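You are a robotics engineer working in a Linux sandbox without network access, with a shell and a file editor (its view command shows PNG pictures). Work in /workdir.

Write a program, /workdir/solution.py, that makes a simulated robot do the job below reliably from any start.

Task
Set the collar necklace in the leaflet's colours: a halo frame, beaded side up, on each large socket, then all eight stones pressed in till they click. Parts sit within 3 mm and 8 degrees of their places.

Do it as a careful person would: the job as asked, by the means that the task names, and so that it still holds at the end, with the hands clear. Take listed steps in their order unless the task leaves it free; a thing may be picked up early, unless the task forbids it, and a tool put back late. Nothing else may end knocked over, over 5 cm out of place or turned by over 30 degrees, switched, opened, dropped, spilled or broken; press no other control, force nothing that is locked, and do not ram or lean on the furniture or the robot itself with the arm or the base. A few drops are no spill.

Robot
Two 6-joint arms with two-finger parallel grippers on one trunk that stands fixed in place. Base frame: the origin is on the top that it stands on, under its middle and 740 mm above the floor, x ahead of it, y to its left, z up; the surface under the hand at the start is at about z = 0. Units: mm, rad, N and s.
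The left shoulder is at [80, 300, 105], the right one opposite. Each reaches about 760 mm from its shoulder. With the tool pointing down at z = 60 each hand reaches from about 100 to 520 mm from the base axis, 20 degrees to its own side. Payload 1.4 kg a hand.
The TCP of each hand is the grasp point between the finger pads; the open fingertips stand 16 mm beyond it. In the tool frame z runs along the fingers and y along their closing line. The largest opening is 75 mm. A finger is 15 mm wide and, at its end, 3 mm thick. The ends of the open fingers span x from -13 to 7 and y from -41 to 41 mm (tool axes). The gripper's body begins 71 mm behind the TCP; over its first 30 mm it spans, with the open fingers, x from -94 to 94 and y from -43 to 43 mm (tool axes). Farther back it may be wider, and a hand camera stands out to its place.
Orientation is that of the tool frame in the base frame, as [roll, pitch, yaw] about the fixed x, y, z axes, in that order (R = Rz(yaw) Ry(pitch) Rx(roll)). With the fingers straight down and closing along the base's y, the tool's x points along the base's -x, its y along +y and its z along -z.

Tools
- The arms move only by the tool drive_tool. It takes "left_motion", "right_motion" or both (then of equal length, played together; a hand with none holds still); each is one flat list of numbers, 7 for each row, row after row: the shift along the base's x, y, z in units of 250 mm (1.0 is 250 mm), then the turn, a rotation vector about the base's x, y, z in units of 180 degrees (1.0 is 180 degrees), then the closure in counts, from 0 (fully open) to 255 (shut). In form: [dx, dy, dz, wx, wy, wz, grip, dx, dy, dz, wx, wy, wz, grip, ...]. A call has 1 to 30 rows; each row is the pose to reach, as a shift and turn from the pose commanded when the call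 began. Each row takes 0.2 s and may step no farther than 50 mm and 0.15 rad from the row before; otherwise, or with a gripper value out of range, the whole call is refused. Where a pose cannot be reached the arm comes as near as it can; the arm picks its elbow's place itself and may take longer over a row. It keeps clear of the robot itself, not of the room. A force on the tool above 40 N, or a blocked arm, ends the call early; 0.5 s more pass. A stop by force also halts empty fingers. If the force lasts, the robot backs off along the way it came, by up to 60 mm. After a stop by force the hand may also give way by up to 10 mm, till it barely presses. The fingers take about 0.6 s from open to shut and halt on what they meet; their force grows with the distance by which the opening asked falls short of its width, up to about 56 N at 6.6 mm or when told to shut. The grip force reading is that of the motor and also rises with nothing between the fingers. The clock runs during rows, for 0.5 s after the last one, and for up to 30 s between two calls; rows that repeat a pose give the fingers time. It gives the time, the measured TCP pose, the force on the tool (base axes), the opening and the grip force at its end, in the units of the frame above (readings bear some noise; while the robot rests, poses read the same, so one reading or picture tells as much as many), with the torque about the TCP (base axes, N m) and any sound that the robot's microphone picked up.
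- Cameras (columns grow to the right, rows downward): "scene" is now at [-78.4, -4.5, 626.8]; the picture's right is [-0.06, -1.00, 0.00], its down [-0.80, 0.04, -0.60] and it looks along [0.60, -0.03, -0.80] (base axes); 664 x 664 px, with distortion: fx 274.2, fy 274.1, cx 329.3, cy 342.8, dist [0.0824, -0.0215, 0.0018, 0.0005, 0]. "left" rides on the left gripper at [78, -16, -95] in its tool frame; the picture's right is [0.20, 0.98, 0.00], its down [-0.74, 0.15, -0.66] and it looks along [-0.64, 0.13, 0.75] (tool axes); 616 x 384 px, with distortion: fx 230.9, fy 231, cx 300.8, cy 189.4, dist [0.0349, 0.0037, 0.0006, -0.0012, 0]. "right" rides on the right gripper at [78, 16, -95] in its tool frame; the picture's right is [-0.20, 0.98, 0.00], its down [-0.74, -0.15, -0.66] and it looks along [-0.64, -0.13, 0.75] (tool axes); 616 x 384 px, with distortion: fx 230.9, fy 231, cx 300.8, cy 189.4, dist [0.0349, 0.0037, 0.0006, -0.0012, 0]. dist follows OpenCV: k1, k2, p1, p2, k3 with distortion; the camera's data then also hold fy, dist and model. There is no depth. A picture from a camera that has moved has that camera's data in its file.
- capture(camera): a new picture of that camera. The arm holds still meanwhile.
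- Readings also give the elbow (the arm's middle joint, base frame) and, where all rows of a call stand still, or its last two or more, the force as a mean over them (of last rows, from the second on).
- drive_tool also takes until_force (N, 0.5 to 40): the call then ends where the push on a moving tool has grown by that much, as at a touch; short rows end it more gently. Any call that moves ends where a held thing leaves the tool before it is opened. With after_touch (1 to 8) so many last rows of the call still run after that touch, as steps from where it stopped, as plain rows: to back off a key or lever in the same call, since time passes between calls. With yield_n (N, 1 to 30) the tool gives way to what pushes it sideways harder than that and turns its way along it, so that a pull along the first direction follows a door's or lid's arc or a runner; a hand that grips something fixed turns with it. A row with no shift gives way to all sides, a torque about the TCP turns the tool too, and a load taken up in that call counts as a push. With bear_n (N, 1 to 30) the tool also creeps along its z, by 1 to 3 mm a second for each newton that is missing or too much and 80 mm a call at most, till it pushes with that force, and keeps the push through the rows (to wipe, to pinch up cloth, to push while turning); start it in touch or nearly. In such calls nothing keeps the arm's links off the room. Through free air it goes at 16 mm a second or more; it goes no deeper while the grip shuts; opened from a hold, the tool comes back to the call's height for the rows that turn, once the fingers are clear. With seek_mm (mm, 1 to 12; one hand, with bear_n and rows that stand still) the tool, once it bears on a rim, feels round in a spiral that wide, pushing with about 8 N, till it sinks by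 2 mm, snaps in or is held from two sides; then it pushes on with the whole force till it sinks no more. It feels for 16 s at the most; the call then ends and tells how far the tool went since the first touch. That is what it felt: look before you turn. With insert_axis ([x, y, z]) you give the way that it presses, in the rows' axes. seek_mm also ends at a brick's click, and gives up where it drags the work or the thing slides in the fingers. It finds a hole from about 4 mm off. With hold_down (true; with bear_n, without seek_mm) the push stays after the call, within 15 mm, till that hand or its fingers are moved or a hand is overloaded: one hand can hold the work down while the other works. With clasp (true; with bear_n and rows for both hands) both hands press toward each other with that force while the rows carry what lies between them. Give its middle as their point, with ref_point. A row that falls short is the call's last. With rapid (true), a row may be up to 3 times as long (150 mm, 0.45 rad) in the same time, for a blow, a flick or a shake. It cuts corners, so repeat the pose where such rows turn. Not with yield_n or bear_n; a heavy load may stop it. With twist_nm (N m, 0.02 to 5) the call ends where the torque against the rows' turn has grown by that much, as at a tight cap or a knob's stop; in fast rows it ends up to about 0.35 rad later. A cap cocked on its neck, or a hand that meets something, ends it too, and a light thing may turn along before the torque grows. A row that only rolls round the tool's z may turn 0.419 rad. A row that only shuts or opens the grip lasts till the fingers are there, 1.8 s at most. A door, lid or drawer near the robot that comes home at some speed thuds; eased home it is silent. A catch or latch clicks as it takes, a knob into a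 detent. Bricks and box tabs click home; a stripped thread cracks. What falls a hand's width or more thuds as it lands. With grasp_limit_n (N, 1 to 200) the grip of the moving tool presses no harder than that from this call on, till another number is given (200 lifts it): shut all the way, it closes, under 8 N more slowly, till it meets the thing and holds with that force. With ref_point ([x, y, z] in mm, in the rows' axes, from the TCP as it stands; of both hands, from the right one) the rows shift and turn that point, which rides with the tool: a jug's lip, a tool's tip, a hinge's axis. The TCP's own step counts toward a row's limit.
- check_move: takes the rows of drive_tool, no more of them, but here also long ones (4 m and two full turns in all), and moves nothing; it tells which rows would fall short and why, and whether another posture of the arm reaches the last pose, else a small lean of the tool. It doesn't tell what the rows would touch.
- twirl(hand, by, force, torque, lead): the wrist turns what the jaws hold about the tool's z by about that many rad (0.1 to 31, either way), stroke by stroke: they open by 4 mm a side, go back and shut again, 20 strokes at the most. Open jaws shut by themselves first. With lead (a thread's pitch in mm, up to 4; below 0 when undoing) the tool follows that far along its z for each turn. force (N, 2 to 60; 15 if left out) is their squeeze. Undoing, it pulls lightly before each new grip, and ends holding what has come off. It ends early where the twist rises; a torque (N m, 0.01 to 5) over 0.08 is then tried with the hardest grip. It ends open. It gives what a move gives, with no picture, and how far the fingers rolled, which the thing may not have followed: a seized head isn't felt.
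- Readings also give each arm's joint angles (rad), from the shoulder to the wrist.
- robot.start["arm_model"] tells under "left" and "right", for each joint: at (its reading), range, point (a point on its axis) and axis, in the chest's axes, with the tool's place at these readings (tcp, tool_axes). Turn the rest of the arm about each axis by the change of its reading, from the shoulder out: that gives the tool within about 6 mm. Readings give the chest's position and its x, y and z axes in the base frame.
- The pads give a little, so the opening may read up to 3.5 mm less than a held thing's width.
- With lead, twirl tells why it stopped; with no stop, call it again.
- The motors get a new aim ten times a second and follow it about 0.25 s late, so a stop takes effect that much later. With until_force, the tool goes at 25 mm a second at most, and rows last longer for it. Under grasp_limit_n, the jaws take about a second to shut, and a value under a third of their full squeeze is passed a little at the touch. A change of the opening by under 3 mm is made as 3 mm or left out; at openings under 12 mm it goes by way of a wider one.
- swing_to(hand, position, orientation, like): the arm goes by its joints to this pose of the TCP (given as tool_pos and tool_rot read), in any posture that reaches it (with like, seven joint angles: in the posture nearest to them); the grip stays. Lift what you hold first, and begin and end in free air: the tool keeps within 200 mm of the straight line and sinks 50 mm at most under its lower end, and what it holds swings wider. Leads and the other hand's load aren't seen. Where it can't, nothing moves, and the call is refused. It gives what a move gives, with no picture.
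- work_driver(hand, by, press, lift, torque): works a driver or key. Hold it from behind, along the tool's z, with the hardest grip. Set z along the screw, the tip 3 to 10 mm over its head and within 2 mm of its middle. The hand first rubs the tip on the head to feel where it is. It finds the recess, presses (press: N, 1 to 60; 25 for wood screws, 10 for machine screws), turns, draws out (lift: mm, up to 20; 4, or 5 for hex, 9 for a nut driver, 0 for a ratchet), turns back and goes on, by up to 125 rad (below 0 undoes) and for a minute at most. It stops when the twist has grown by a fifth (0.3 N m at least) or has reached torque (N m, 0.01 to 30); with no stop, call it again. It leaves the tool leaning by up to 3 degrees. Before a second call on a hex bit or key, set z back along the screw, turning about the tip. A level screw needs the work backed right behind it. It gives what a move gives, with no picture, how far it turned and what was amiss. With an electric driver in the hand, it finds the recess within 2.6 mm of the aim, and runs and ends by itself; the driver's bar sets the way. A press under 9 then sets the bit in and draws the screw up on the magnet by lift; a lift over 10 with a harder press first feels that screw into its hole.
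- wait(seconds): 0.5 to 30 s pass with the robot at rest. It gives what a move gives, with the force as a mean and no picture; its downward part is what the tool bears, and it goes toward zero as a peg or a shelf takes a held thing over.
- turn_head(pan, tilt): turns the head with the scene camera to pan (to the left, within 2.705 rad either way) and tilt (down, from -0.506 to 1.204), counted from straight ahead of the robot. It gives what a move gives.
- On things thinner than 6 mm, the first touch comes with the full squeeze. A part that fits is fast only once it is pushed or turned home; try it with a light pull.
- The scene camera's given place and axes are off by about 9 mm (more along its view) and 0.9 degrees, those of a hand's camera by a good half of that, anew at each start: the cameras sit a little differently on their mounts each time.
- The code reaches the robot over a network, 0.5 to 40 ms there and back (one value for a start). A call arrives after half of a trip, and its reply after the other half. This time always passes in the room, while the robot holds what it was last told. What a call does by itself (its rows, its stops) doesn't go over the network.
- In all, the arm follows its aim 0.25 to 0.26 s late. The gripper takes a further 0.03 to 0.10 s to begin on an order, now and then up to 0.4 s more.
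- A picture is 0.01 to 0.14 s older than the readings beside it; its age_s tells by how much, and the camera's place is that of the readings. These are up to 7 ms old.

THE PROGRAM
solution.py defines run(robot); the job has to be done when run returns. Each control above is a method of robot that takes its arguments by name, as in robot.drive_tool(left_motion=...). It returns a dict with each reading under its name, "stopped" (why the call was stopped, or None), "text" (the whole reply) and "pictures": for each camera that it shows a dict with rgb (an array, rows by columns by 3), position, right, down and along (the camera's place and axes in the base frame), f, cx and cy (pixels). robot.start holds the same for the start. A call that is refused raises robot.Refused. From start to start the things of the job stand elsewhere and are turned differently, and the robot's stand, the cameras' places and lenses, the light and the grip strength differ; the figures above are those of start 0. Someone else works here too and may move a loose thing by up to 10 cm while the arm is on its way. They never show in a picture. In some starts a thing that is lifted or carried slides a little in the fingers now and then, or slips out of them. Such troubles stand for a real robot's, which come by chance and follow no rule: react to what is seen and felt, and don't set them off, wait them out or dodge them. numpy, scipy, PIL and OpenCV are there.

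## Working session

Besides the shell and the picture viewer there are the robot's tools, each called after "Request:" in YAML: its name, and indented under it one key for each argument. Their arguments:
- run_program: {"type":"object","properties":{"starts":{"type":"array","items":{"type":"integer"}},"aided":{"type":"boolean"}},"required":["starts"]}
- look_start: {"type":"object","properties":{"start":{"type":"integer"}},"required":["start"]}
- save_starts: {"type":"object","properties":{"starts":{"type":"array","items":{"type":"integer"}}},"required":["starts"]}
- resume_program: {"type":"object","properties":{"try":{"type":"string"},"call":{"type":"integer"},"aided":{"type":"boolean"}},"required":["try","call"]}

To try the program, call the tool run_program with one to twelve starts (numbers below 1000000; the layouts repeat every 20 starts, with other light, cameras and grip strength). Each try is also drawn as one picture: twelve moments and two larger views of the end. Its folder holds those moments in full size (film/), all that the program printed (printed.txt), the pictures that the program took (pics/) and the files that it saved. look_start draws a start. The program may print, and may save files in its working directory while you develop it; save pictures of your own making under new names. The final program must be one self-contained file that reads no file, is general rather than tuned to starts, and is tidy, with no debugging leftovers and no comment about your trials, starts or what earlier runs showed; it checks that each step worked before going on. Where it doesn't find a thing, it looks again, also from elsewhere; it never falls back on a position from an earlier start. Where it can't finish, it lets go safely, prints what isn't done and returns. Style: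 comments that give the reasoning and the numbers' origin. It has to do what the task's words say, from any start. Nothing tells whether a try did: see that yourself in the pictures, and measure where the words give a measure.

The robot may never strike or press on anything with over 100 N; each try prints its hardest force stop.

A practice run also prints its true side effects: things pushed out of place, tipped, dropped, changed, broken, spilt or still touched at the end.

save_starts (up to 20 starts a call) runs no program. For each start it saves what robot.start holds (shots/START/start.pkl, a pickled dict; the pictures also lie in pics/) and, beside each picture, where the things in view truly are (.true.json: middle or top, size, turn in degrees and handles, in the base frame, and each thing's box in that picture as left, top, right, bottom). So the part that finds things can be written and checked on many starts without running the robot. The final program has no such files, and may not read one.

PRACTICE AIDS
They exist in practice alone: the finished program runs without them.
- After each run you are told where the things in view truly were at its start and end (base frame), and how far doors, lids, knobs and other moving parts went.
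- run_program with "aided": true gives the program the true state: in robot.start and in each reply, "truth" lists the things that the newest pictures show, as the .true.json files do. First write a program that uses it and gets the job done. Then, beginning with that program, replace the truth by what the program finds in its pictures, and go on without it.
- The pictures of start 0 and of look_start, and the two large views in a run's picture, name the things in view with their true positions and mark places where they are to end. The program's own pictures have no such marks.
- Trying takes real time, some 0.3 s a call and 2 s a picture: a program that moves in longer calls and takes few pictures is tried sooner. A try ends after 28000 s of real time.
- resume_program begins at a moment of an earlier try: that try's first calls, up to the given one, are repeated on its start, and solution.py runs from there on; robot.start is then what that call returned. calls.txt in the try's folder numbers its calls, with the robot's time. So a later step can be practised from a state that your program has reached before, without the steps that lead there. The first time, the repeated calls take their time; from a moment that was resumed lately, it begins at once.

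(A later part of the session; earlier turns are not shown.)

```bash
cd /workdir && ls && wc -l src/*.py && cat dev/build.py && cat dev/tail.py
```

```text
data
dev
pics
runs
shots
solution.py
src
start0
    18 src/00_doc.py
   185 src/10_base.py
   151 src/20_model.py
   347 src/30_arm.py
   138 src/40_locate.py
   435 src/45_parts.py
    49 src/47_leaflet.py
    82 src/50_ground.py
   247 src/60_bench.py
   150 src/70_stock.py
   423 src/80_hands.py
   217 src/90_job.py
  2442 total
import sys,glob,re
src=''.join(open(f).read() for f in sorted(glob.glob('/workdir/src/*.py')))
mode=sys.argv[1] if len(sys.argv)>1 else 'dev'
if mode=='final':
    src=''.join(l for l in src.splitlines(True) if not l.rstrip().endswith('#dbg'))
    open('/workdir/solution.py','w').write(src.rstrip()+'\n')
else:
    tail=open('/workdir/dev/tail.py').read()
    open('/workdir/dev/sol.py','w').write(src+tail)
    if mode!='lib': open('/workdir/solution.py','w').write(src+(open(mode).read() if mode!='dev' else '')+tail)

import pickle as _pk, time as _tm, traceback as _tb
np.set_printoptions(precision=2,suppress=True,linewidth=200)
_NOTES=[];_LOG=[];_EV=[]
def note(*a):
    s=' '.join(f'{x:.2f}' if isinstance(x,(float,np.floating)) else str(x) for x in a);_NOTES.append(f'[{len(_LOG)}] '+s)
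    if globals().get('_ECHO'): print(_NOTES[-1])
def event(kind,**k):
    import copy
    _EV.append((len(_LOG),kind,copy.deepcopy(k)))
class _Spy:
    def __init__(s,r): s._r=r;s.start=r.start;s.Refused=r.Refused;s.truth=r.start.get('truth')
    def __getattr__(s,n):
        def f(**k):
            r=getattr(s._r,n)(**k);c=dict(r)
            if r.get('pictures'): c['pictures']={h:{**P,'rgb':cv2.imencode('.png',np.asarray(P['rgb']))[1]} for h,P in r['pictures'].items()}
            if r.get('truth'): s.truth=r['truth']
            _LOG.append((n,k,c));return r
        return f
_run=globals().get('run')
def run(robot):
    t=_tm.time()
    try: _run(_Spy(robot))
    except Exception: note(_tb.format_exc());print(_tb.format_exc()[-900:])
    finally:
        _pk.dump((robot.start,_LOG),open('log.pkl','wb'));open('notes.txt','w').write('\n'.join(_NOTES)+'\n');_pk.dump(_EV,open('ev.pkl','wb'))
        print('calls',len(_LOG),'real s',round(_tm.time()-t),'cpu',round(_tm.process_time()))
```

```bash
cd /workdir && cat src/10_base.py src/20_model.py src/30_arm.py
```

```text
import re
from collections import Counter
from copy import copy
from dataclasses import dataclass, replace
from functools import lru_cache, partial
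from itertools import product

import cv2
import numpy as np
from scipy.ndimage import gaussian_filter1d
from scipy.optimize import linear_sum_assignment
from scipy.spatial.transform import Rotation

DEG = np.pi / 180
UP = np.array([0.0, 0.0, 1.0])
LEVEL = np.eye(3)[:2]
BALL = np.array([np.divide(v, np.linalg.norm(v)) for v in product((-1, 0, 1), repeat=3) if any(v)])


class Trouble(Exception):
    """A step didn't work; the message says what was seen or felt."""


# ---------------------------------------------------------------- geometry

def unit(v):
    v = np.asarray(v, float)
    return v / np.maximum(np.linalg.norm(v, axis=-1, keepdims=True), 1e-12)


def norm(v):
    return np.linalg.norm(v, axis=-1)


def rot(w):
    return cv2.Rodrigues(np.array(w, float))[0]


def pose(R=np.eye(3), p=(0, 0, 0)):
    T = np.eye(4)
    T[:3, :3], T[:3, 3] = R, p
    return T


def flat_pose(x, y, yaw):
    return pose(rot(yaw * UP), (x, y, 0))


def apply(T, points):
    return np.asarray(points, float) @ T[:3, :3].T + T[:3, 3]


def shifted(T, by):
    return pose(T[:3, :3], T[:3, 3] + by)


def nudge(T, twist):
    """T shifted by twist[:3] and turned about its own origin by twist[3:]."""
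    return pose(rot(twist[3:6]) @ T[:3, :3], T[:3, 3] + twist[:3])


def gap(goal, T):
    """The twist that nudges T to goal."""
    turn = Rotation.from_matrix(goal[:3, :3] @ T[:3, :3].T).as_rotvec()
    return np.r_[goal[:3, 3] - T[:3, 3], turn]


def down(yaw, lean=0.0):
    """Tool axes with the fingers down and the camera looking towards yaw.

    A positive lean tips the hand's body that way too, about the closing line.
    """
    return rot(yaw * UP) @ rot([0, lean, 0]) @ np.diag([-1.0, 1.0, -1.0])


def heading(angle):
    return np.stack([np.cos(angle), np.sin(angle), np.zeros_like(angle)], -1)


def tilt_of(axis):
    return np.arccos(np.clip(axis[2], -1, 1))


# ------------------------------------------------------------------ cameras

class View:
    """A picture with its lens and its camera's pose T."""

    def __init__(self, picture):
        self.rgb = np.asarray(picture["rgb"], np.float32)
        self.focal = np.array([picture["f"], picture.get("fy", picture["f"])])
        self.centre = np.array([picture["cx"], picture["cy"]])
        self.dist = np.array(picture.get("dist", np.zeros(5)), float)
        u, _, vt = np.linalg.svd(np.c_[picture["right"], picture["down"], picture["along"]])
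        self.T = pose(u @ vt, picture["position"])
        self.clear = np.ones(self.rgb.shape[:2], np.uint8)   # 0 where the hand hides the scene
        self.hidden = []                                     # balls round parts that hide edges
        self.placed = False                                  # whether landmarks have borne T out

    @property
    def eye(self):
        return self.T[:3, 3]

    def project(self, points):
        """Pixels of points; those behind the camera or far outside its field land at -1000."""
        c = (np.asarray(points, float) - self.eye) @ self.T[:3, :3]
        x, y = np.moveaxis(c[..., :2] / np.maximum(c[..., 2:], 1e-3), -1, 0)
        r = np.minimum(x * x + y * y, 4.0)
        k1, k2, p1, p2, k3 = self.dist
        g = 1 + r * (k1 + r * (k2 + r * k3))
        uv = np.stack([x * g + 2 * p1 * x * y + p2 * (r + 2 * x * x),
                       y * g + p1 * (r + 2 * y * y) + 2 * p2 * x * y], -1)
        return np.where((c[..., 2:] > 1) & (r[..., None] < 4), uv * self.focal + self.centre, -1e3)

    def rays(self, uv):
        K = np.array([[self.focal[0], 0, self.centre[0]], [0, self.focal[1], self.centre[1]], [0, 0, 1]])
        n = cv2.undistortPoints(np.array(uv, float).reshape(-1, 1, 2), K, self.dist).reshape(-1, 2)
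        return unit(np.c_[n, np.ones(len(n))] @ self.T[:3, :3].T)

    def sample(self, uv, image=None, how=cv2.INTER_LINEAR):
        uv = np.atleast_2d(uv).astype(np.float32)
        grid = uv if uv.ndim == 3 else uv[:, None]
        out = cv2.remap(self.rgb if image is None else image, grid[..., 0], grid[..., 1], how)
        return out if uv.ndim == 3 else out[:, 0]

    def sees(self, points):
        return self.sample(self.project(points), self.clear, cv2.INTER_NEAREST) > 0

    def blank(self, corners):
        """Mark the hull of the corners as not clear."""
        # Straight lines bend in the lens, so the corners are joined by points in between.
        share = np.linspace(0, 1, 9)[:, None, None, None]
        uv = self.project(corners[None] * share + corners[:, None] * (1 - share)).reshape(-1, 2)
        uv = np.round(uv[uv[:, 0] > -999]).astype(np.int32)
        if len(uv):
            cv2.fillConvexPoly(self.clear, cv2.convexHull(uv), 0)

    def plan(self, xs, ys, z):
        """The plane at height z as seen from above, and where it is in view."""
        uv = self.project(np.stack(np.broadcast_arrays(xs[:, None], ys[None], z), -1))
        return self.sample(uv), self.sample(uv, self.clear, cv2.INTER_NEAREST) > 0

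    def edges(self, points, tangents, channel, reach):
        """Look for an edge across each model point, up to reach pixels off.

        The edge is one where the colour channel (weights of R, G, B) falls from the tangent's
        left to its right. Gives the offsets (pixels), how a shift of the point would change
        them (pixels per mm), and the edge's step (0 where there is none).
        """
        uv = self.project(points)
        along = unit(self.project(points + 0.05 * tangents) - uv)
        out = np.c_[-along[:, 1], along[:, 0]]
        steps = np.arange(-reach - 2, reach + 2.01, 0.25)
        lines = uv[:, None] + steps[:, None] * out[:, None]
        colours = self.sample(lines, how=cv2.INTER_CUBIC)
        level = (colours * np.asarray(channel, np.float32).reshape(-1, 1, 3)).sum(2)
        fall = -4 * gaussian_filter1d(level, 2, axis=1, order=1)
        i, j = np.arange(len(uv)), fall[:, 8:-8].argmax(1) + 8
        a, b, c = fall[i, j - 1], fall[i, j], fall[i, j + 1]
        offset = steps[j] + 0.125 * (a - c) / np.minimum(a - 2 * b + c, -1e-6)
        found = (j > 8) & (j < len(steps) - 9) & (b > 2.5 + 0.04 * colours[i, j].max(1))
        for side in (-8, 8):
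            found &= self.sample(lines[i, j + side], self.clear, cv2.INTER_NEAREST) > 0
        slope = np.stack([((self.project(points + 0.05 * e) - uv) * out).sum(1) for e in np.eye(3)], 1)
        return offset * found, np.where(found[:, None], slope / 0.05, 0), b * found


def twist_rows(points, slope, origin):
    """How the edge offsets change with a twist of the model about origin."""
    return np.c_[slope, np.cross(points - origin, slope)]


def robust_step(rows, offsets, information, pull, reach):
    """One step of a fit to edges, under a Gaussian prior whose mean lies at pull.

    Edges are taken as good to half a pixel; false ones are weighed down ever more strictly.
    Gives the step, its information matrix and the offsets that remain.
    """
    step = np.zeros(len(pull))
    for scale in reach * np.array([1.0, 0.6, 0.4, 0.3, 0.25, 0.25]):
        weight = 1 / (1 + ((offsets - rows @ step) / scale) ** 2) ** 2 / max(0.5, scale / 2) ** 2
        total = information + rows.T @ (rows * weight[:, None])
        step = np.linalg.solve(total, information @ pull + rows.T @ (weight * offsets))
    return step, total, offsets - rows @ step


# ------------------------------------------------------- the kit's measures
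# All in mm, measured by fitting these outlines to hand camera pictures. The job is worked in
# the board's frame: the origin on the table under its middle, x away from the robot.

BOARD_HALF = np.array([145.0, 250.0])
BOARD_Z, RIM_Z = 8.0, 12.0
POSTS = np.array([(20, 135), (20, 191), (-36, 191), (20, -135), (20, -191)], float)
POST_R, POST_Z, POST_SEAT = 5.73, 18.0, 15.1   # the white posts that the frames come on
HOLDERS = [(x, y, 6.38, 3.07) for x, y in [(-36, 135), (-92, 135), (-36, -135), (-36, -191), (-92, -135)]]
HOLDERS += [(x, y, 5.05, 2.24) for x, y in [(-92, 191), (-92, -191), (76, -135)]]   # x, y, radius, bore
HOLDER_Z = 14.5
RIM_WIDTH = 6.0
LEAFLET_X, LEAFLET_LEAN = 174.0, 28.5 * DEG     # its lower edge behind the board, and how it leans back

# The collar's frame has its origin in the middle of the neck ring; its sockets lie on two arcs
# towards -x, listed from +y to -y (from left to right for the robot).
COLLAR_ON_BOARD = (30.0, 0.0)
PLATE_Z, SOCKET_Z = 10.3, 14.0
CLICK_DEPTH = 4.1                              # of a stud's tip under its socket's top, once home
NECK_R, BAND_R = 59.16, 66.74
LARGE_AT, LARGE_ARC, LARGE_LOBE = np.array([-54, -27, 0, 27, 54]) * DEG, 83.0, 16.66
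MINI_AT, MINI_ARC, MINI_LOBE, STEM = np.array([-19, 0, 19]) * DEG, 118.0, 10.69, 7.28
SOCKETS = np.r_[-LARGE_ARC * heading(LARGE_AT), -MINI_ARC * heading(MINI_AT)] + SOCKET_Z * UP

RED, BLUE, WARM = np.array([1.0, 0, 0]), np.array([0, 0, 1.0]), np.array([0.7, 0.3, 0])

# A finger's outline as its camera sees it: tool x, distance outward from the pad, tool z. It runs
# down the far edge, over the tip and up the outside; the ends lead on into the gripper's body.
FINGER = np.array([[-50.86, 2.31, -35.0], [-6.38, -0.45, 14.39], [4.95, 0.47, 16.96],
                   [6.19, 2.72, 16.37], [6.31, 7.58, -11.45], [6.35, 22.81, -48.0]])
TIP = np.array([-0.5, 0.0, 16.9])              # the middle between the fingers' ends
# The gripper's body and the wrist, as tool x, half width and z. The fingers' roots and the camera's
# radius were measured by leaning the hand till it met the table; the rest is the robot's data.
BODY = np.array([(x, y, z) for x, half, z in ((-100, 43, -57), (-80, 43, -60), (-60, 43, -65), (-40, 43, -71),
                                              (-10, 43, -71), (20, 43, -71), (20, 43, -101), (-94, 43, -101),
                                              (50, 15, -95), (-50, 45, -170), (45, 45, -170))
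                 for y in np.linspace(-half, half, 7)])
CAMERA_R = 16.0


def placed(R, where, point=TIP):
    """The pose with axes R that has its point at where."""
    return pose(R, np.asarray(where, float) - R @ point)


def arc(centre, radius, first, last, z, count, inward=False):
    """Points and tangents of a level arc; its inside is the bright side unless inward."""
    a = np.linspace(first, last, count)
    points = np.r_[centre[:2], z] - radius * heading(a)
    return points, heading(a + (np.pi / 2 if inward else -np.pi / 2))


def joined(pieces):
    return [np.concatenate(column) for column in zip(*pieces)]


def collar_outline():
    middle = np.zeros(2)
    pieces = [arc(middle, NECK_R, -148 * DEG, 148 * DEG, PLATE_Z, 100, inward=True)]
    for s in (1, -1):
        pieces.append(arc(middle, BAND_R, s * 74 * DEG, s * 148 * DEG, PLATE_Z, 28))
        for k, first, last, count in ((2, -5, 165, 22), (1, 20, 85, 8), (0, 37, 58, 3)):
            pieces.append(arc(SOCKETS[2 + s * k], LARGE_LOBE, s * first * DEG, s * last * DEG, PLATE_Z, count))
    for socket, a in zip(SOCKETS[5:], MINI_AT):
        pieces.append(arc(socket, MINI_LOBE, a - 120 * DEG, a + 120 * DEG, PLATE_Z, 20))
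        for s in (1, -1):
            stem = -np.outer([101, 104, 107], heading(a)) + s * STEM * heading(a + np.pi / 2) + PLATE_Z * UP
            pieces.append((stem, np.tile(-s * heading(a), (3, 1))))
    return joined(pieces)


def board_marks():
    """The fixed white rings and posts, with the colour channel that shows each best."""
    pieces = []
    for x, y, radius, bore in HOLDERS:
        pieces.append((*arc((x, y), radius, 0, 330 * DEG, HOLDER_Z, 12), np.tile(RED, (12, 1))))
        pieces.append((*arc((x, y), bore, 0, 315 * DEG, HOLDER_Z, 8, inward=True), np.tile(RED, (8, 1))))
    for post in POSTS:
        pieces.append((*arc(post, POST_R, 0, 330 * DEG, POST_Z, 12), np.tile(BLUE, (12, 1))))
    return joined(pieces)


def board_sides(eye):
    """The rim's top edges that stand against the table as seen from eye."""
    pieces = [(np.zeros((0, 3)),) * 3]
    for k in range(4):
        out, along = heading(k * np.pi / 2), heading((k - 1) * np.pi / 2)
        middle = out * BOARD_HALF[k % 2] + RIM_Z * UP
        if (middle - eye) @ out > 0:
            points = middle + np.outer(np.linspace(-0.96, 0.96, 30) * BOARD_HALF[1 - k % 2], along)
            pieces.append((points, np.tile(along, (30, 1)), np.tile(WARM, (30, 1))))
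    return joined(pieces)


COLLAR_EDGE, BOARD_MARKS = collar_outline(), board_marks()


def on_collar(xy, margin=0.0):
    """Whether points of the collar's frame lie over its plate, widened by margin."""
    x, y = np.moveaxis(np.asarray(xy)[..., :2], -1, 0)
    r, a = np.hypot(x, y), np.abs(np.arctan2(y, -x))
    inside = (r > NECK_R - margin) & (r < np.where(a < 62 * DEG, 92, BAND_R) + margin) & (a < 152 * DEG)
    for k, socket in enumerate(SOCKETS):
        inside |= np.hypot(x - socket[0], y - socket[1]) < (LARGE_LOBE if k < 5 else MINI_LOBE) + margin
    for b in MINI_AT:
        inside |= (np.abs(y * np.cos(b) - x * np.sin(b)) < STEM + margin) & (x < 0) & (r > 90) & (r < MINI_ARC)
    return inside


def finger_points(outline, side, opening):
    return (outline + [0, opening / 2, 0]) * [1, side, 1]


def finger_edges(opening, eye):
    """Points and tangents of both fingers' outlines in the tool's frame."""
    pieces = []
    for side in (1, -1):
        corners = finger_points(FINGER, side, opening)
        for k, count in enumerate((30, 3, 2, 14, 24)):
            # The pad's far edge is an outline only while the camera sees that pad.
            if k < 2 and opening / 2 - side * eye[1] < 2:
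                continue
            a, b = corners[k:k + 2]
            margin = 0.08 if count > 3 else 0.3
            pieces.append((a + np.outer(np.linspace(margin, 1 - margin, count), b - a),
                           np.tile(side * unit(b - a), (count, 1))))
    return joined(pieces)


def hide_hand(view, opening):
    """Blank the gripper in a view that is posed in the tool's frame."""
    view.blank(np.array([[x, y, z] for x in (14, 20) for y in (-52, 52) for z in (-68, -100)]))
    pad = np.array([[-27, 0, -10], [6, 0, -11]])
    root = np.array([[-75, 0, -62], [10, 0, -62], [11, 26, -56], [6, 26, -80], [-60, 26, -62]])
    for side in (1, -1):
        view.blank(finger_points(np.r_[FINGER[1:5], pad], side, opening))
        view.blank(finger_points(np.r_[FINGER[[0, 4, 5]], pad, root], side, opening))
    view.clear = cv2.erode(view.clear, np.ones((3, 3), np.uint8))


def fit_mount(view, opening, nominal):
    """The camera's true pose in the tool's frame, from the fingers that it sees."""
    information = np.diag(1 / np.array([6, 6, 6, 0.4 * DEG, 0.4 * DEG, 0.4 * DEG]) ** 2)
    view.T = nominal
    for reach in (22, 14, 8, 4, 2, 1.5):
        points, tangents = finger_edges(opening, view.eye)
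        offset, slope, step = view.edges(points, tangents, (0.3, 0.2, 0.5), reach)
        rows = -twist_rows(points, slope, view.eye)[step > 0]
< truncated lines 335-395 >
...(axes), np.array(pivots)
        return T, np.r_[np.cross(axes, T[:3, 3] - pivots).T, axes.T], pivots

    def true(self, q, slack=None):
        """The tool's true pose at readings q, and its derivatives by the state and by q."""
        x, slack = self.state, self.slack if slack is None else slack
        T, _, pivots = self.chain(q)
        # The hand's weight bends the three pitch joints by its lever about each.
        hand = (T[:3, 3] + pivots[5]) / 2
        lever = np.cross(hand - pivots[1:4], -UP) @ rot((q[0] - self.zero[0]) * UP) @ self.axes[1] / 300
        T, J, _ = self.chain(q + x[OFFSET] + x[STRAY] + x[SLACK] * slack + np.r_[0, x[SAG] * lever, 0, 0])
        stand = nudge(pose(p=self.foot), x[BASE]) @ pose(p=-self.foot) @ self.to_board
        T, J = stand @ T @ nudge(np.eye(4), x[WRIST]), np.kron(np.eye(2), stand[:3, :3]) @ J
        swing = np.eye(6)
        swing[:3, 3:] = np.cross(np.eye(3), T[:3, 3] - self.foot).T
        return T, np.c_[J, swing, J * slack, J[:, 1:4] * lever, np.kron(np.eye(2), T[:3, :3]), J], J

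    @property
    def tool(self):
        return self.true(self.q)[0]

    @property
    def straining(self):
        """Whether the arm pushes on something: by more than friction explains in its force, or in its lag."""
        return (self.reply[self.side + "_contact_force"][2] > 13
                or (np.abs(self.order - self.q) - FRICTION).max() > 0.8 * DEG)

    @property
    def empty(self):
        """Whether shut fingers hold nothing; the smallest part keeps them 7 mm apart."""
        return self.opening < 4.5

    def listen(self, reply):
        self.clicks += any(word in str(reply.get("heard")) for word in ("snap", "click"))
        return reply

    def read(self, reply):
        """Take in a reply's readings. The pose is read more finely than the joints, so use both."""
        self.reply = self.listen(reply)
        self.opening = reply[self.side + "_grip_width"]
        q = np.array(reply[self.side + "_joint angles"])[JOINTS]
        T, J, _ = self.chain(q)
        told = pose(Rotation.from_euler("xyz", reply[self.side + "_tool_rot"]).as_matrix(),
                    reply[self.side + "_tool_pos"])
        weight = 1 / np.array([0.2, 0.2, 0.2, 0.001, 0.001, 0.001])
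        A = J * weight[:, None]
        q = q + np.linalg.solve(A.T @ A + np.eye(6) / 0.001 ** 2, A.T @ (gap(told, T) * weight))
        moved, self.q = q - self.q, q
        self.slack = np.clip(self.slack + moved / PLAY, -1, 1)
        # The stray part of a joint's error is drawn anew as the joint moves.
        keep = np.ones(len(DOUBT))
        keep[STRAY] = 0.9 * np.exp(-np.abs(moved) / (2 * DEG))
        self.state *= keep
        self.spread = self.spread * np.outer(keep, keep) + np.diag((1 - keep ** 2) * DOUBT ** 2)

    def doubt(self):
        """Covariance of the tool's pose."""
        H = self.true(self.q)[1]
        return H @ self.spread @ H.T

    @property
    def untaught(self):
        return np.trace(self.doubt()[:3, :3]) > 6 ** 2

    def learn(self, seen, covariance):
        """Kalman update by a picture: the tool's pose and covariance after the fit to its edges."""
        before = self.state.copy()
        for _ in range(3):
            T, H, _ = self.true(self.q)
            prior = H @ self.spread @ H.T
            gain = self.spread @ H.T @ np.linalg.inv(prior)
            self.state = before + gain @ (gap(seen, T) + H @ (self.state - before))
        self.spread = self.spread - gain @ (prior - covariance) @ gain.T
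        self.spread = (self.spread + self.spread.T) / 2

    def solve(self, goal, seed=None):
        """Joint readings that put the tool at goal, or None where they lie out of range."""
        if seed is None:
            # Start from the elbow-up posture, turned towards the goal and rolled to its yaw.
            aim = np.linalg.inv(self.to_board) @ goal
            to_wrist = apply(aim, (-44, 0, -165)) - self.pivots[0]
            bearing = np.arctan2(to_wrist[1], to_wrist[0])
            yaw = np.arctan2(-aim[0, 1], aim[1, 1])
            seed = np.r_[bearing, 0.55, 1.2, 1.4, np.pi / 2, (bearing - yaw + np.pi) % (2 * np.pi) - np.pi]
        q = np.array(seed, float)
        for _ in range(25):
            T, _, J = self.true(q, np.clip(self.slack + (q - self.q) / PLAY, -1, 1))
            step = np.linalg.lstsq(J, gap(goal, T), rcond=None)[0]
            q += step * min(1, 0.5 / max(np.abs(step).max(), 1e-9))
            if np.abs(step).max() < 3e-4:
                return q if self.room(q) > 0 else None
        return None

    def room(self, q):
        """The least way from q to a joint's limit, less what friction takes."""
        return (np.minimum(q - self.limits[:, 0], self.limits[:, 1] - q) - FRICTION - 0.7 * DEG).min()

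    def clearance(self, q):
        """How far the hand truly keeps from the axes of its own foot and upper arm, which are some 40 mm thick.

        The robot's own guard goes by the readings, and these may be 25 mm off.
        """
        T, _, (_, shoulder, elbow, *_) = self.chain(q + self.state[OFFSET])
        axis = np.r_[np.linspace(shoulder * [1, 1, 0], shoulder, 6), np.linspace(shoulder, elbow, 14)]
        return norm(apply(T, self.body)[:, None] - axis).min()

    def hide(self, view, links=5, radius=68):
        """Blank the first so many links in a view. They are up to 100 mm thick, and their place is less sure."""
        T, _, pivots = self.chain(self.q + self.state[OFFSET])
        joints = np.r_[[self.foot], apply(self.to_board, np.r_[pivots[1:5], [T[:3, 3]]])]
        for ends in list(zip(joints, joints[1:]))[:links]:
            view.blank(np.concatenate([end + radius * BALL for end in ends]))

    def capture(self):
        view = View(self.listen(self.robot.capture(camera=self.side))["pictures"][self.side])
        view.T = self.mount
        hide_hand(view, self.opening)
        view.T = self.tool @ self.mount
        return view

    # -- moving

    def rows(self, orders):
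        """Joint orders as the robot takes them."""
        origin, rows = self.chain(self.order)[0], []
        for order in orders:
            twist = gap(self.chain(order)[0], origin)
            rows += [*map(float, twist[:3] / 250), *map(float, twist[3:] / np.pi), self.grip]
        return {self.side + "_motion": rows}

    def held_back(self, orders):
        """Ask the robot at which of these orders, counted from 1, it would keep the arm off itself."""
        text = self.robot.check_move(**self.rows(orders)).get(f"{self.side} hand would fall short", "")
        return [int(row) for row in re.findall(r"\d+", text.split("(")[0])]

    def send(self, orders, opening=None, **options):
        """Send rows given as joint orders; gives why the robot ended them early, if it did."""
        if opening is not None:
            self.grip = int(round(255 * (1 - opening / 75)))
        steps = [self.order]
        for order in orders:
            # A row may span 50 mm and 0.15 rad; a longer one is cut up.
            stride = gap(self.chain(order)[0], self.chain(steps[-1])[0])
            count = int(max(norm(stride[:3]) / 42, norm(stride[3:]) / 0.13)) + 1
            steps += list(np.linspace(steps[-1], order, count + 1)[1:])
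        for first in range(1, len(steps), 30):
            batch = steps[first:first + 30]
            self.read(self.robot.drive_tool(**self.rows(batch), **options))
            # A row that falls short is the call's last. After that, as after a stop by force or by a
            # blocked arm, the robot counts from where the arm is.
            ended = self.reply["stopped"] or any("out of reach" in key for key in self.reply) and HELD_BACK
            self.order = self.q.copy() if ended else batch[-1]
            if ended:
                return ended
        return None

    def ways(self, path):
        """The way in which each joint turns along a path, or has turned last."""
        way = np.sign(np.diff(np.r_[[self.q], path], axis=0).round(5)) * (np.abs(path - self.q).max(0) > 0.03 * DEG)
        for i in range(1, len(way)):
            way[i] = np.where(way[i], way[i], way[i - 1])
        return way

    def leading(self, path):
        """The orders that take the joints along path: each is ahead of its joint by the friction."""
        return list(path + self.ways(path) * FRICTION)

    def follow(self, path, opening=None):
        """Take the joints along path, and tell from the readings where the orders stand.

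        A joint that moved through free air trails its order by about the friction, so no error can
        pile up, whatever a stop has done to the order. Joints land some 0.2 degrees at random, so a
        short move's lesson is taken only in part.
        """
        first, way, orders = self.q, self.ways(path)[-1], self.leading(path)
        ended = self.send(orders + orders[-1:], opening)
        short = norm(gap(self.chain(path[-1])[0], self.chain(self.q)[0])[:3])
        if ended not in (None, HELD_BACK) or short >= 15:
            raise Trouble(f"the {self.side} hand ends {short:.0f} mm short of its goal; {ended or 'something holds it'}")
        if not ended:
            moved = np.abs(self.q - first)
            lead = np.clip(self.order - self.q, -FRICTION, FRICTION)
            lead = np.where((moved > 0.12 * DEG) & (way != 0), way * FRICTION, lead)
            self.order = self.order + np.where(moved > 2 * DEG, 0.75, 0.45) * (self.q + lead - self.order)

    def line(self, first, last, pace):
        """Joint path that takes the fingertips straight from first to last, softly at both ends."""
        here, goal = self.true(first)[0], self.true(last)[0]
        start, end = apply(here, TIP), apply(goal, TIP)
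        length = max(norm(end - start) / pace, norm(gap(goal, here)[3:]) / 0.08, np.abs(last - first).max() / 0.09)
        count = int(np.ceil(length)) + (length > 1)
        path = []
        for share in np.arange(1, count) / count:
            share = 0.6 * share + 0.4 * share * share * (3 - 2 * share)
            # The joints' even way gives the turn, so the wrist never rolls through its limit.
            even = first + share * (last - first)
            T, tip = self.true(even)[0], start + share * (end - start)
            q = self.solve(placed(T[:3, :3], tip), even)
            if q is None:
                # Round the arm's own foot: keep to the joints' way, but at the line's height.
                q = self.solve(placed(T[:3, :3], np.r_[apply(T, TIP)[:2], tip[2]]), even)
            path.append(even if q is None else q)
        return path + [last]

    def route(self, goals, pace):
        """Joint path through the poses in straight lines, at pace mm a row; None if out of reach."""
        path = [self.q]
        for goal in goals:
            near = norm(gap(goal, self.true(path[-1])[0])[3:]) < 0.3
            end = self.solve(goal, path[-1] if near else None)
            if end is None:
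                return None
            path += self.line(path[-1], end, pace)
        return path[1:]

    def move(self, goal, pace=12.0):
        path = self.route([goal], pace)
        if path is None:
            raise Trouble(f"the {self.side} hand can't reach where it should go")
        self.follow(path)

    def rise(self, height, pace):
        """Lift the tool straight up. A joint at its limit is left out, and the tool turns a little instead."""
        path = self.route([shifted(self.tool, height * UP)], pace)
        if path is None:
            free = np.minimum(self.q - self.limits[:, 0], self.limits[:, 1] - self.q) > 6 * DEG
            rows = np.r_[self.levers(TIP), 30 * self.true(self.q)[2][3:]] * free
            step = np.linalg.lstsq(rows, np.r_[height * UP, 0, 0, 0], rcond=1e-3)[0]
            path = np.linspace(self.q, self.q + step, int(height / pace) + 2)[1:]
        self.follow(path)

    def levers(self, point):
        """How a point of the tool moves with each joint (mm per rad, a column for each)."""
        T, _, J = self.true(self.q)
        return J[:3] + np.cross(J[3:].T, apply(T, point) - T[:3, 3]).T

    def trim(self, point, miss):
        """Shift a point of the tool by a few mm at most.

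        Every joint that moves sticks and slips by some 0.3 degrees, so only base, shoulder and
        wrist pitch are used, and only those that have something to do. The steps add up on the
        orders till a stuck joint breaks loose. Near the arm's foot shoulder and wrist move the
        point much the same way; there the elbow stands in for the shoulder.
        """
        levers, step = self.levers(point), np.zeros(6)
        joints = [0, 1, 3] if abs(np.linalg.det(unit(levers.T[[0, 1, 3]]))) > 0.45 else [0, 2, 3]
        step[joints] = np.linalg.solve(levers[:, joints], miss)
        step *= 0.8 * (np.abs(step) * norm(levers.T) > [0.25, 0.4, 0.25, 0.25, 0, 0])
        way = np.sign(step)
        order = self.order + step + way * np.maximum(0.5 * FRICTION - (self.order - self.q) * way, 0)
        self.send([np.clip(order, self.q - FRICTION - 1.5 * DEG, self.q + FRICTION + 1.5 * DEG)] * 2)

    def lower(self, point, depth):
        """Let the tool sink by the shoulder alone. What stops it is pushed by some 0.7 N for each mm left."""
        order, end = self.order.copy(), self.q[1] + FRICTION[1] - depth / self.levers(point)[2, 1]
        orders = [np.r_[order[0], shoulder, order[2:]] for shoulder in np.linspace(order[1], end, 5)[1:]]
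        self.send(orders + orders[-1:])

    def press(self, point, forces):
        """Push straight down at a point of the tool, harder by steps, till something clicks; then ease off."""
        rest, give, clicks = self.q, -self.levers(point)[2] / STIFFNESS, self.clicks
        for force in forces:
            order = rest + force * give + [0, FRICTION[1], 0, 0, 0, 0]
            stopped = self.send([(self.order + order) / 2, order, order])
            note('press',force,self.reply.get('heard'),apply(self.tool,point),self.reply[self.side+'_contact_force'],stopped)  #dbg
            if stopped or self.clicks > clicks:
                break
        self.relax()

    def relax(self):
        """Stop pushing on whatever the tool has met."""
        self.send([(self.order + self.q) / 2, self.q, self.q])

    def set_fingers(self, opening):
        self.send([self.order] * 4, opening, grasp_limit_n=200)

    def release(self, opening):
        """Ease the squeeze before the fingers open, or the pads may flick the part away."""
        self.send([self.order] * 4, grasp_limit_n=3)
        note('eased',self.opening,self.reply[self.side+'_gripper_force'])  #dbg
        self.send([self.order] * 5, opening)

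    def touch(self):
        """Shut the fingers slowly and lightly, so as not to knock the part askew."""
        self.send([self.order] * 8, 0, grasp_limit_n=6)
        note('soft',self.opening)  #dbg

    def squeeze(self):
        self.send([self.order] * 4, 0, grasp_limit_n=200)
```

```bash
cd /workdir && cat src/00_doc.py && tail -n 12 src/20_model.py && sed -n 1,56p src/30_arm.py
```

```text
"""Set the collar necklace: five halo frames, then eight stones, in the leaflet's colours.

The arms' readings are centimetres and degrees off, while a stud has to meet its funnel within
about a millimetre. So all work is done by sight, in the frame of the board:

1. The head's camera finds the board and the collar on it.
2. Every picture of a hand's camera is placed by the edges of board and collar. That tells where
   the hand truly is, and teaches a model of the arm's errors.
3. The parts are found by fitting their outlines to several views, the pattern is read from the
   leaflet's last panel, and whatever lies in the way is set aside.
4. A part is gripped by its rim, measured between the fingers and let down on its socket. A frame
   has to sink round the socket; a stone has to sink into the funnel and is pressed till it clicks.
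   A stone that lies tilted or overturned is first stood up on the mat, in several grips if need be.
5. A step that fails raises Trouble. The program then empties the hand, looks for what is missing
   and plans anew. At the end it looks the sockets over and draws both hands back.

Lengths are in mm, angles in rad and forces in N.
"""


def fit_mount(view, opening, nominal):
    """The camera's true pose in the tool's frame, from the fingers that it sees."""
    information = np.diag(1 / np.array([6, 6, 6, 0.4 * DEG, 0.4 * DEG, 0.4 * DEG]) ** 2)
    view.T = nominal
    for reach in (22, 14, 8, 4, 2, 1.5):
        points, tangents = finger_edges(opening, view.eye)
        offset, slope, step = view.edges(points, tangents, (0.3, 0.2, 0.5), reach)
        rows = -twist_rows(points, slope, view.eye)[step > 0]
        view.T = nudge(view.T, robust_step(rows, offset[step > 0], information, gap(nominal, view.T), reach)[0])
    return view.T

# ---------------------------------------------------------------- the arms

JOINTS = [0, 1, 3, 4, 5, 6]          # the third of the seven readings is no joint
# Half widths of the joints' friction: a joint stays put till its order is that far ahead.
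FRICTION = np.array([0.22, 0.85, 0.25, 0.2, 0.4, 0.3]) * DEG
STIFFNESS = np.array([80, 80, 80, 40, 10, 10]) * 1000.0    # N mm per rad, from pushes on the table
PLAY = 0.17 * DEG                    # half the play between a motor and its link
HELD_BACK = "the robot keeps it off itself"

# What the readings don't tell about an arm, learnt from every picture of the board.
OFFSET, BASE, SLACK, SAG, WRIST, STRAY = (slice(0, 6), slice(6, 12), slice(12, 18), slice(18, 21),
                                          slice(21, 27), slice(27, 33))
DOUBT = np.r_[np.array([3, 2, 2, 2, 2, 2]) * DEG, 12, 12, 2, [0.5 * DEG] * 3, [0.08 * DEG] * 6, [0.3 * DEG] * 3,
              0.7, 0.7, 1.5, [0.3 * DEG] * 3, [0.06 * DEG] * 6]


class Arm:
    """One arm. Its poses are those of the true tool in the board's frame."""

    def __init__(self, robot, side, board):
        self.robot, self.side = robot, side
        start = robot.start
        model = start["arm_model"][side]
        chest = pose(np.transpose(start["chest axes"]), start["chest position"])
        self.zero = np.array(model["at"])[JOINTS]
        self.limits = np.array(model["range"])[JOINTS]
        self.axes = unit(np.array(model["axis"])[JOINTS] @ chest[:3, :3].T)
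        self.pivots = apply(chest, np.array(model["point"])[JOINTS])
        self.home = chest @ pose(Rotation.from_matrix(np.transpose(model["tool_axes"])).as_matrix(), model["tcp"])
        self.forget(board)
        self.slack = np.zeros(6)
        self.q, self.grip, self.clicks = self.zero, 0, 0
        self.read(start)
        self.order = self.q.copy()       # the motors' aim, counted from the middle of their friction

        view = View(start["pictures"][side])
        self.mount = np.linalg.inv(self.chain(self.q)[0]) @ view.T
        self.body = np.r_[BODY, self.mount[:3, 3] + CAMERA_R * BALL]
        self.mount = fit_mount(view, self.opening, self.mount)

    # -- where it is

    def forget(self, board):
        """Begin to learn afresh, with the board at that pose in the base frame."""
        self.to_board = np.linalg.inv(board)
        self.foot = apply(self.to_board, self.pivots[0]) * [1, 1, 0]
        self.state, self.spread = np.zeros(len(DOUBT)), np.diag(DOUBT ** 2)
        self.state[SLACK.start] = -PLAY

    def chain(self, q):
        """The tool's pose in the base frame by the arm model, its Jacobian and the joints' places."""
        T, axes, pivots = np.eye(4), [], []
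        for axis, pivot, angle in zip(self.axes, self.pivots, q - self.zero):
            axes.append(T[:3, :3] @ axis)
            pivots.append(apply(T, pivot))
```

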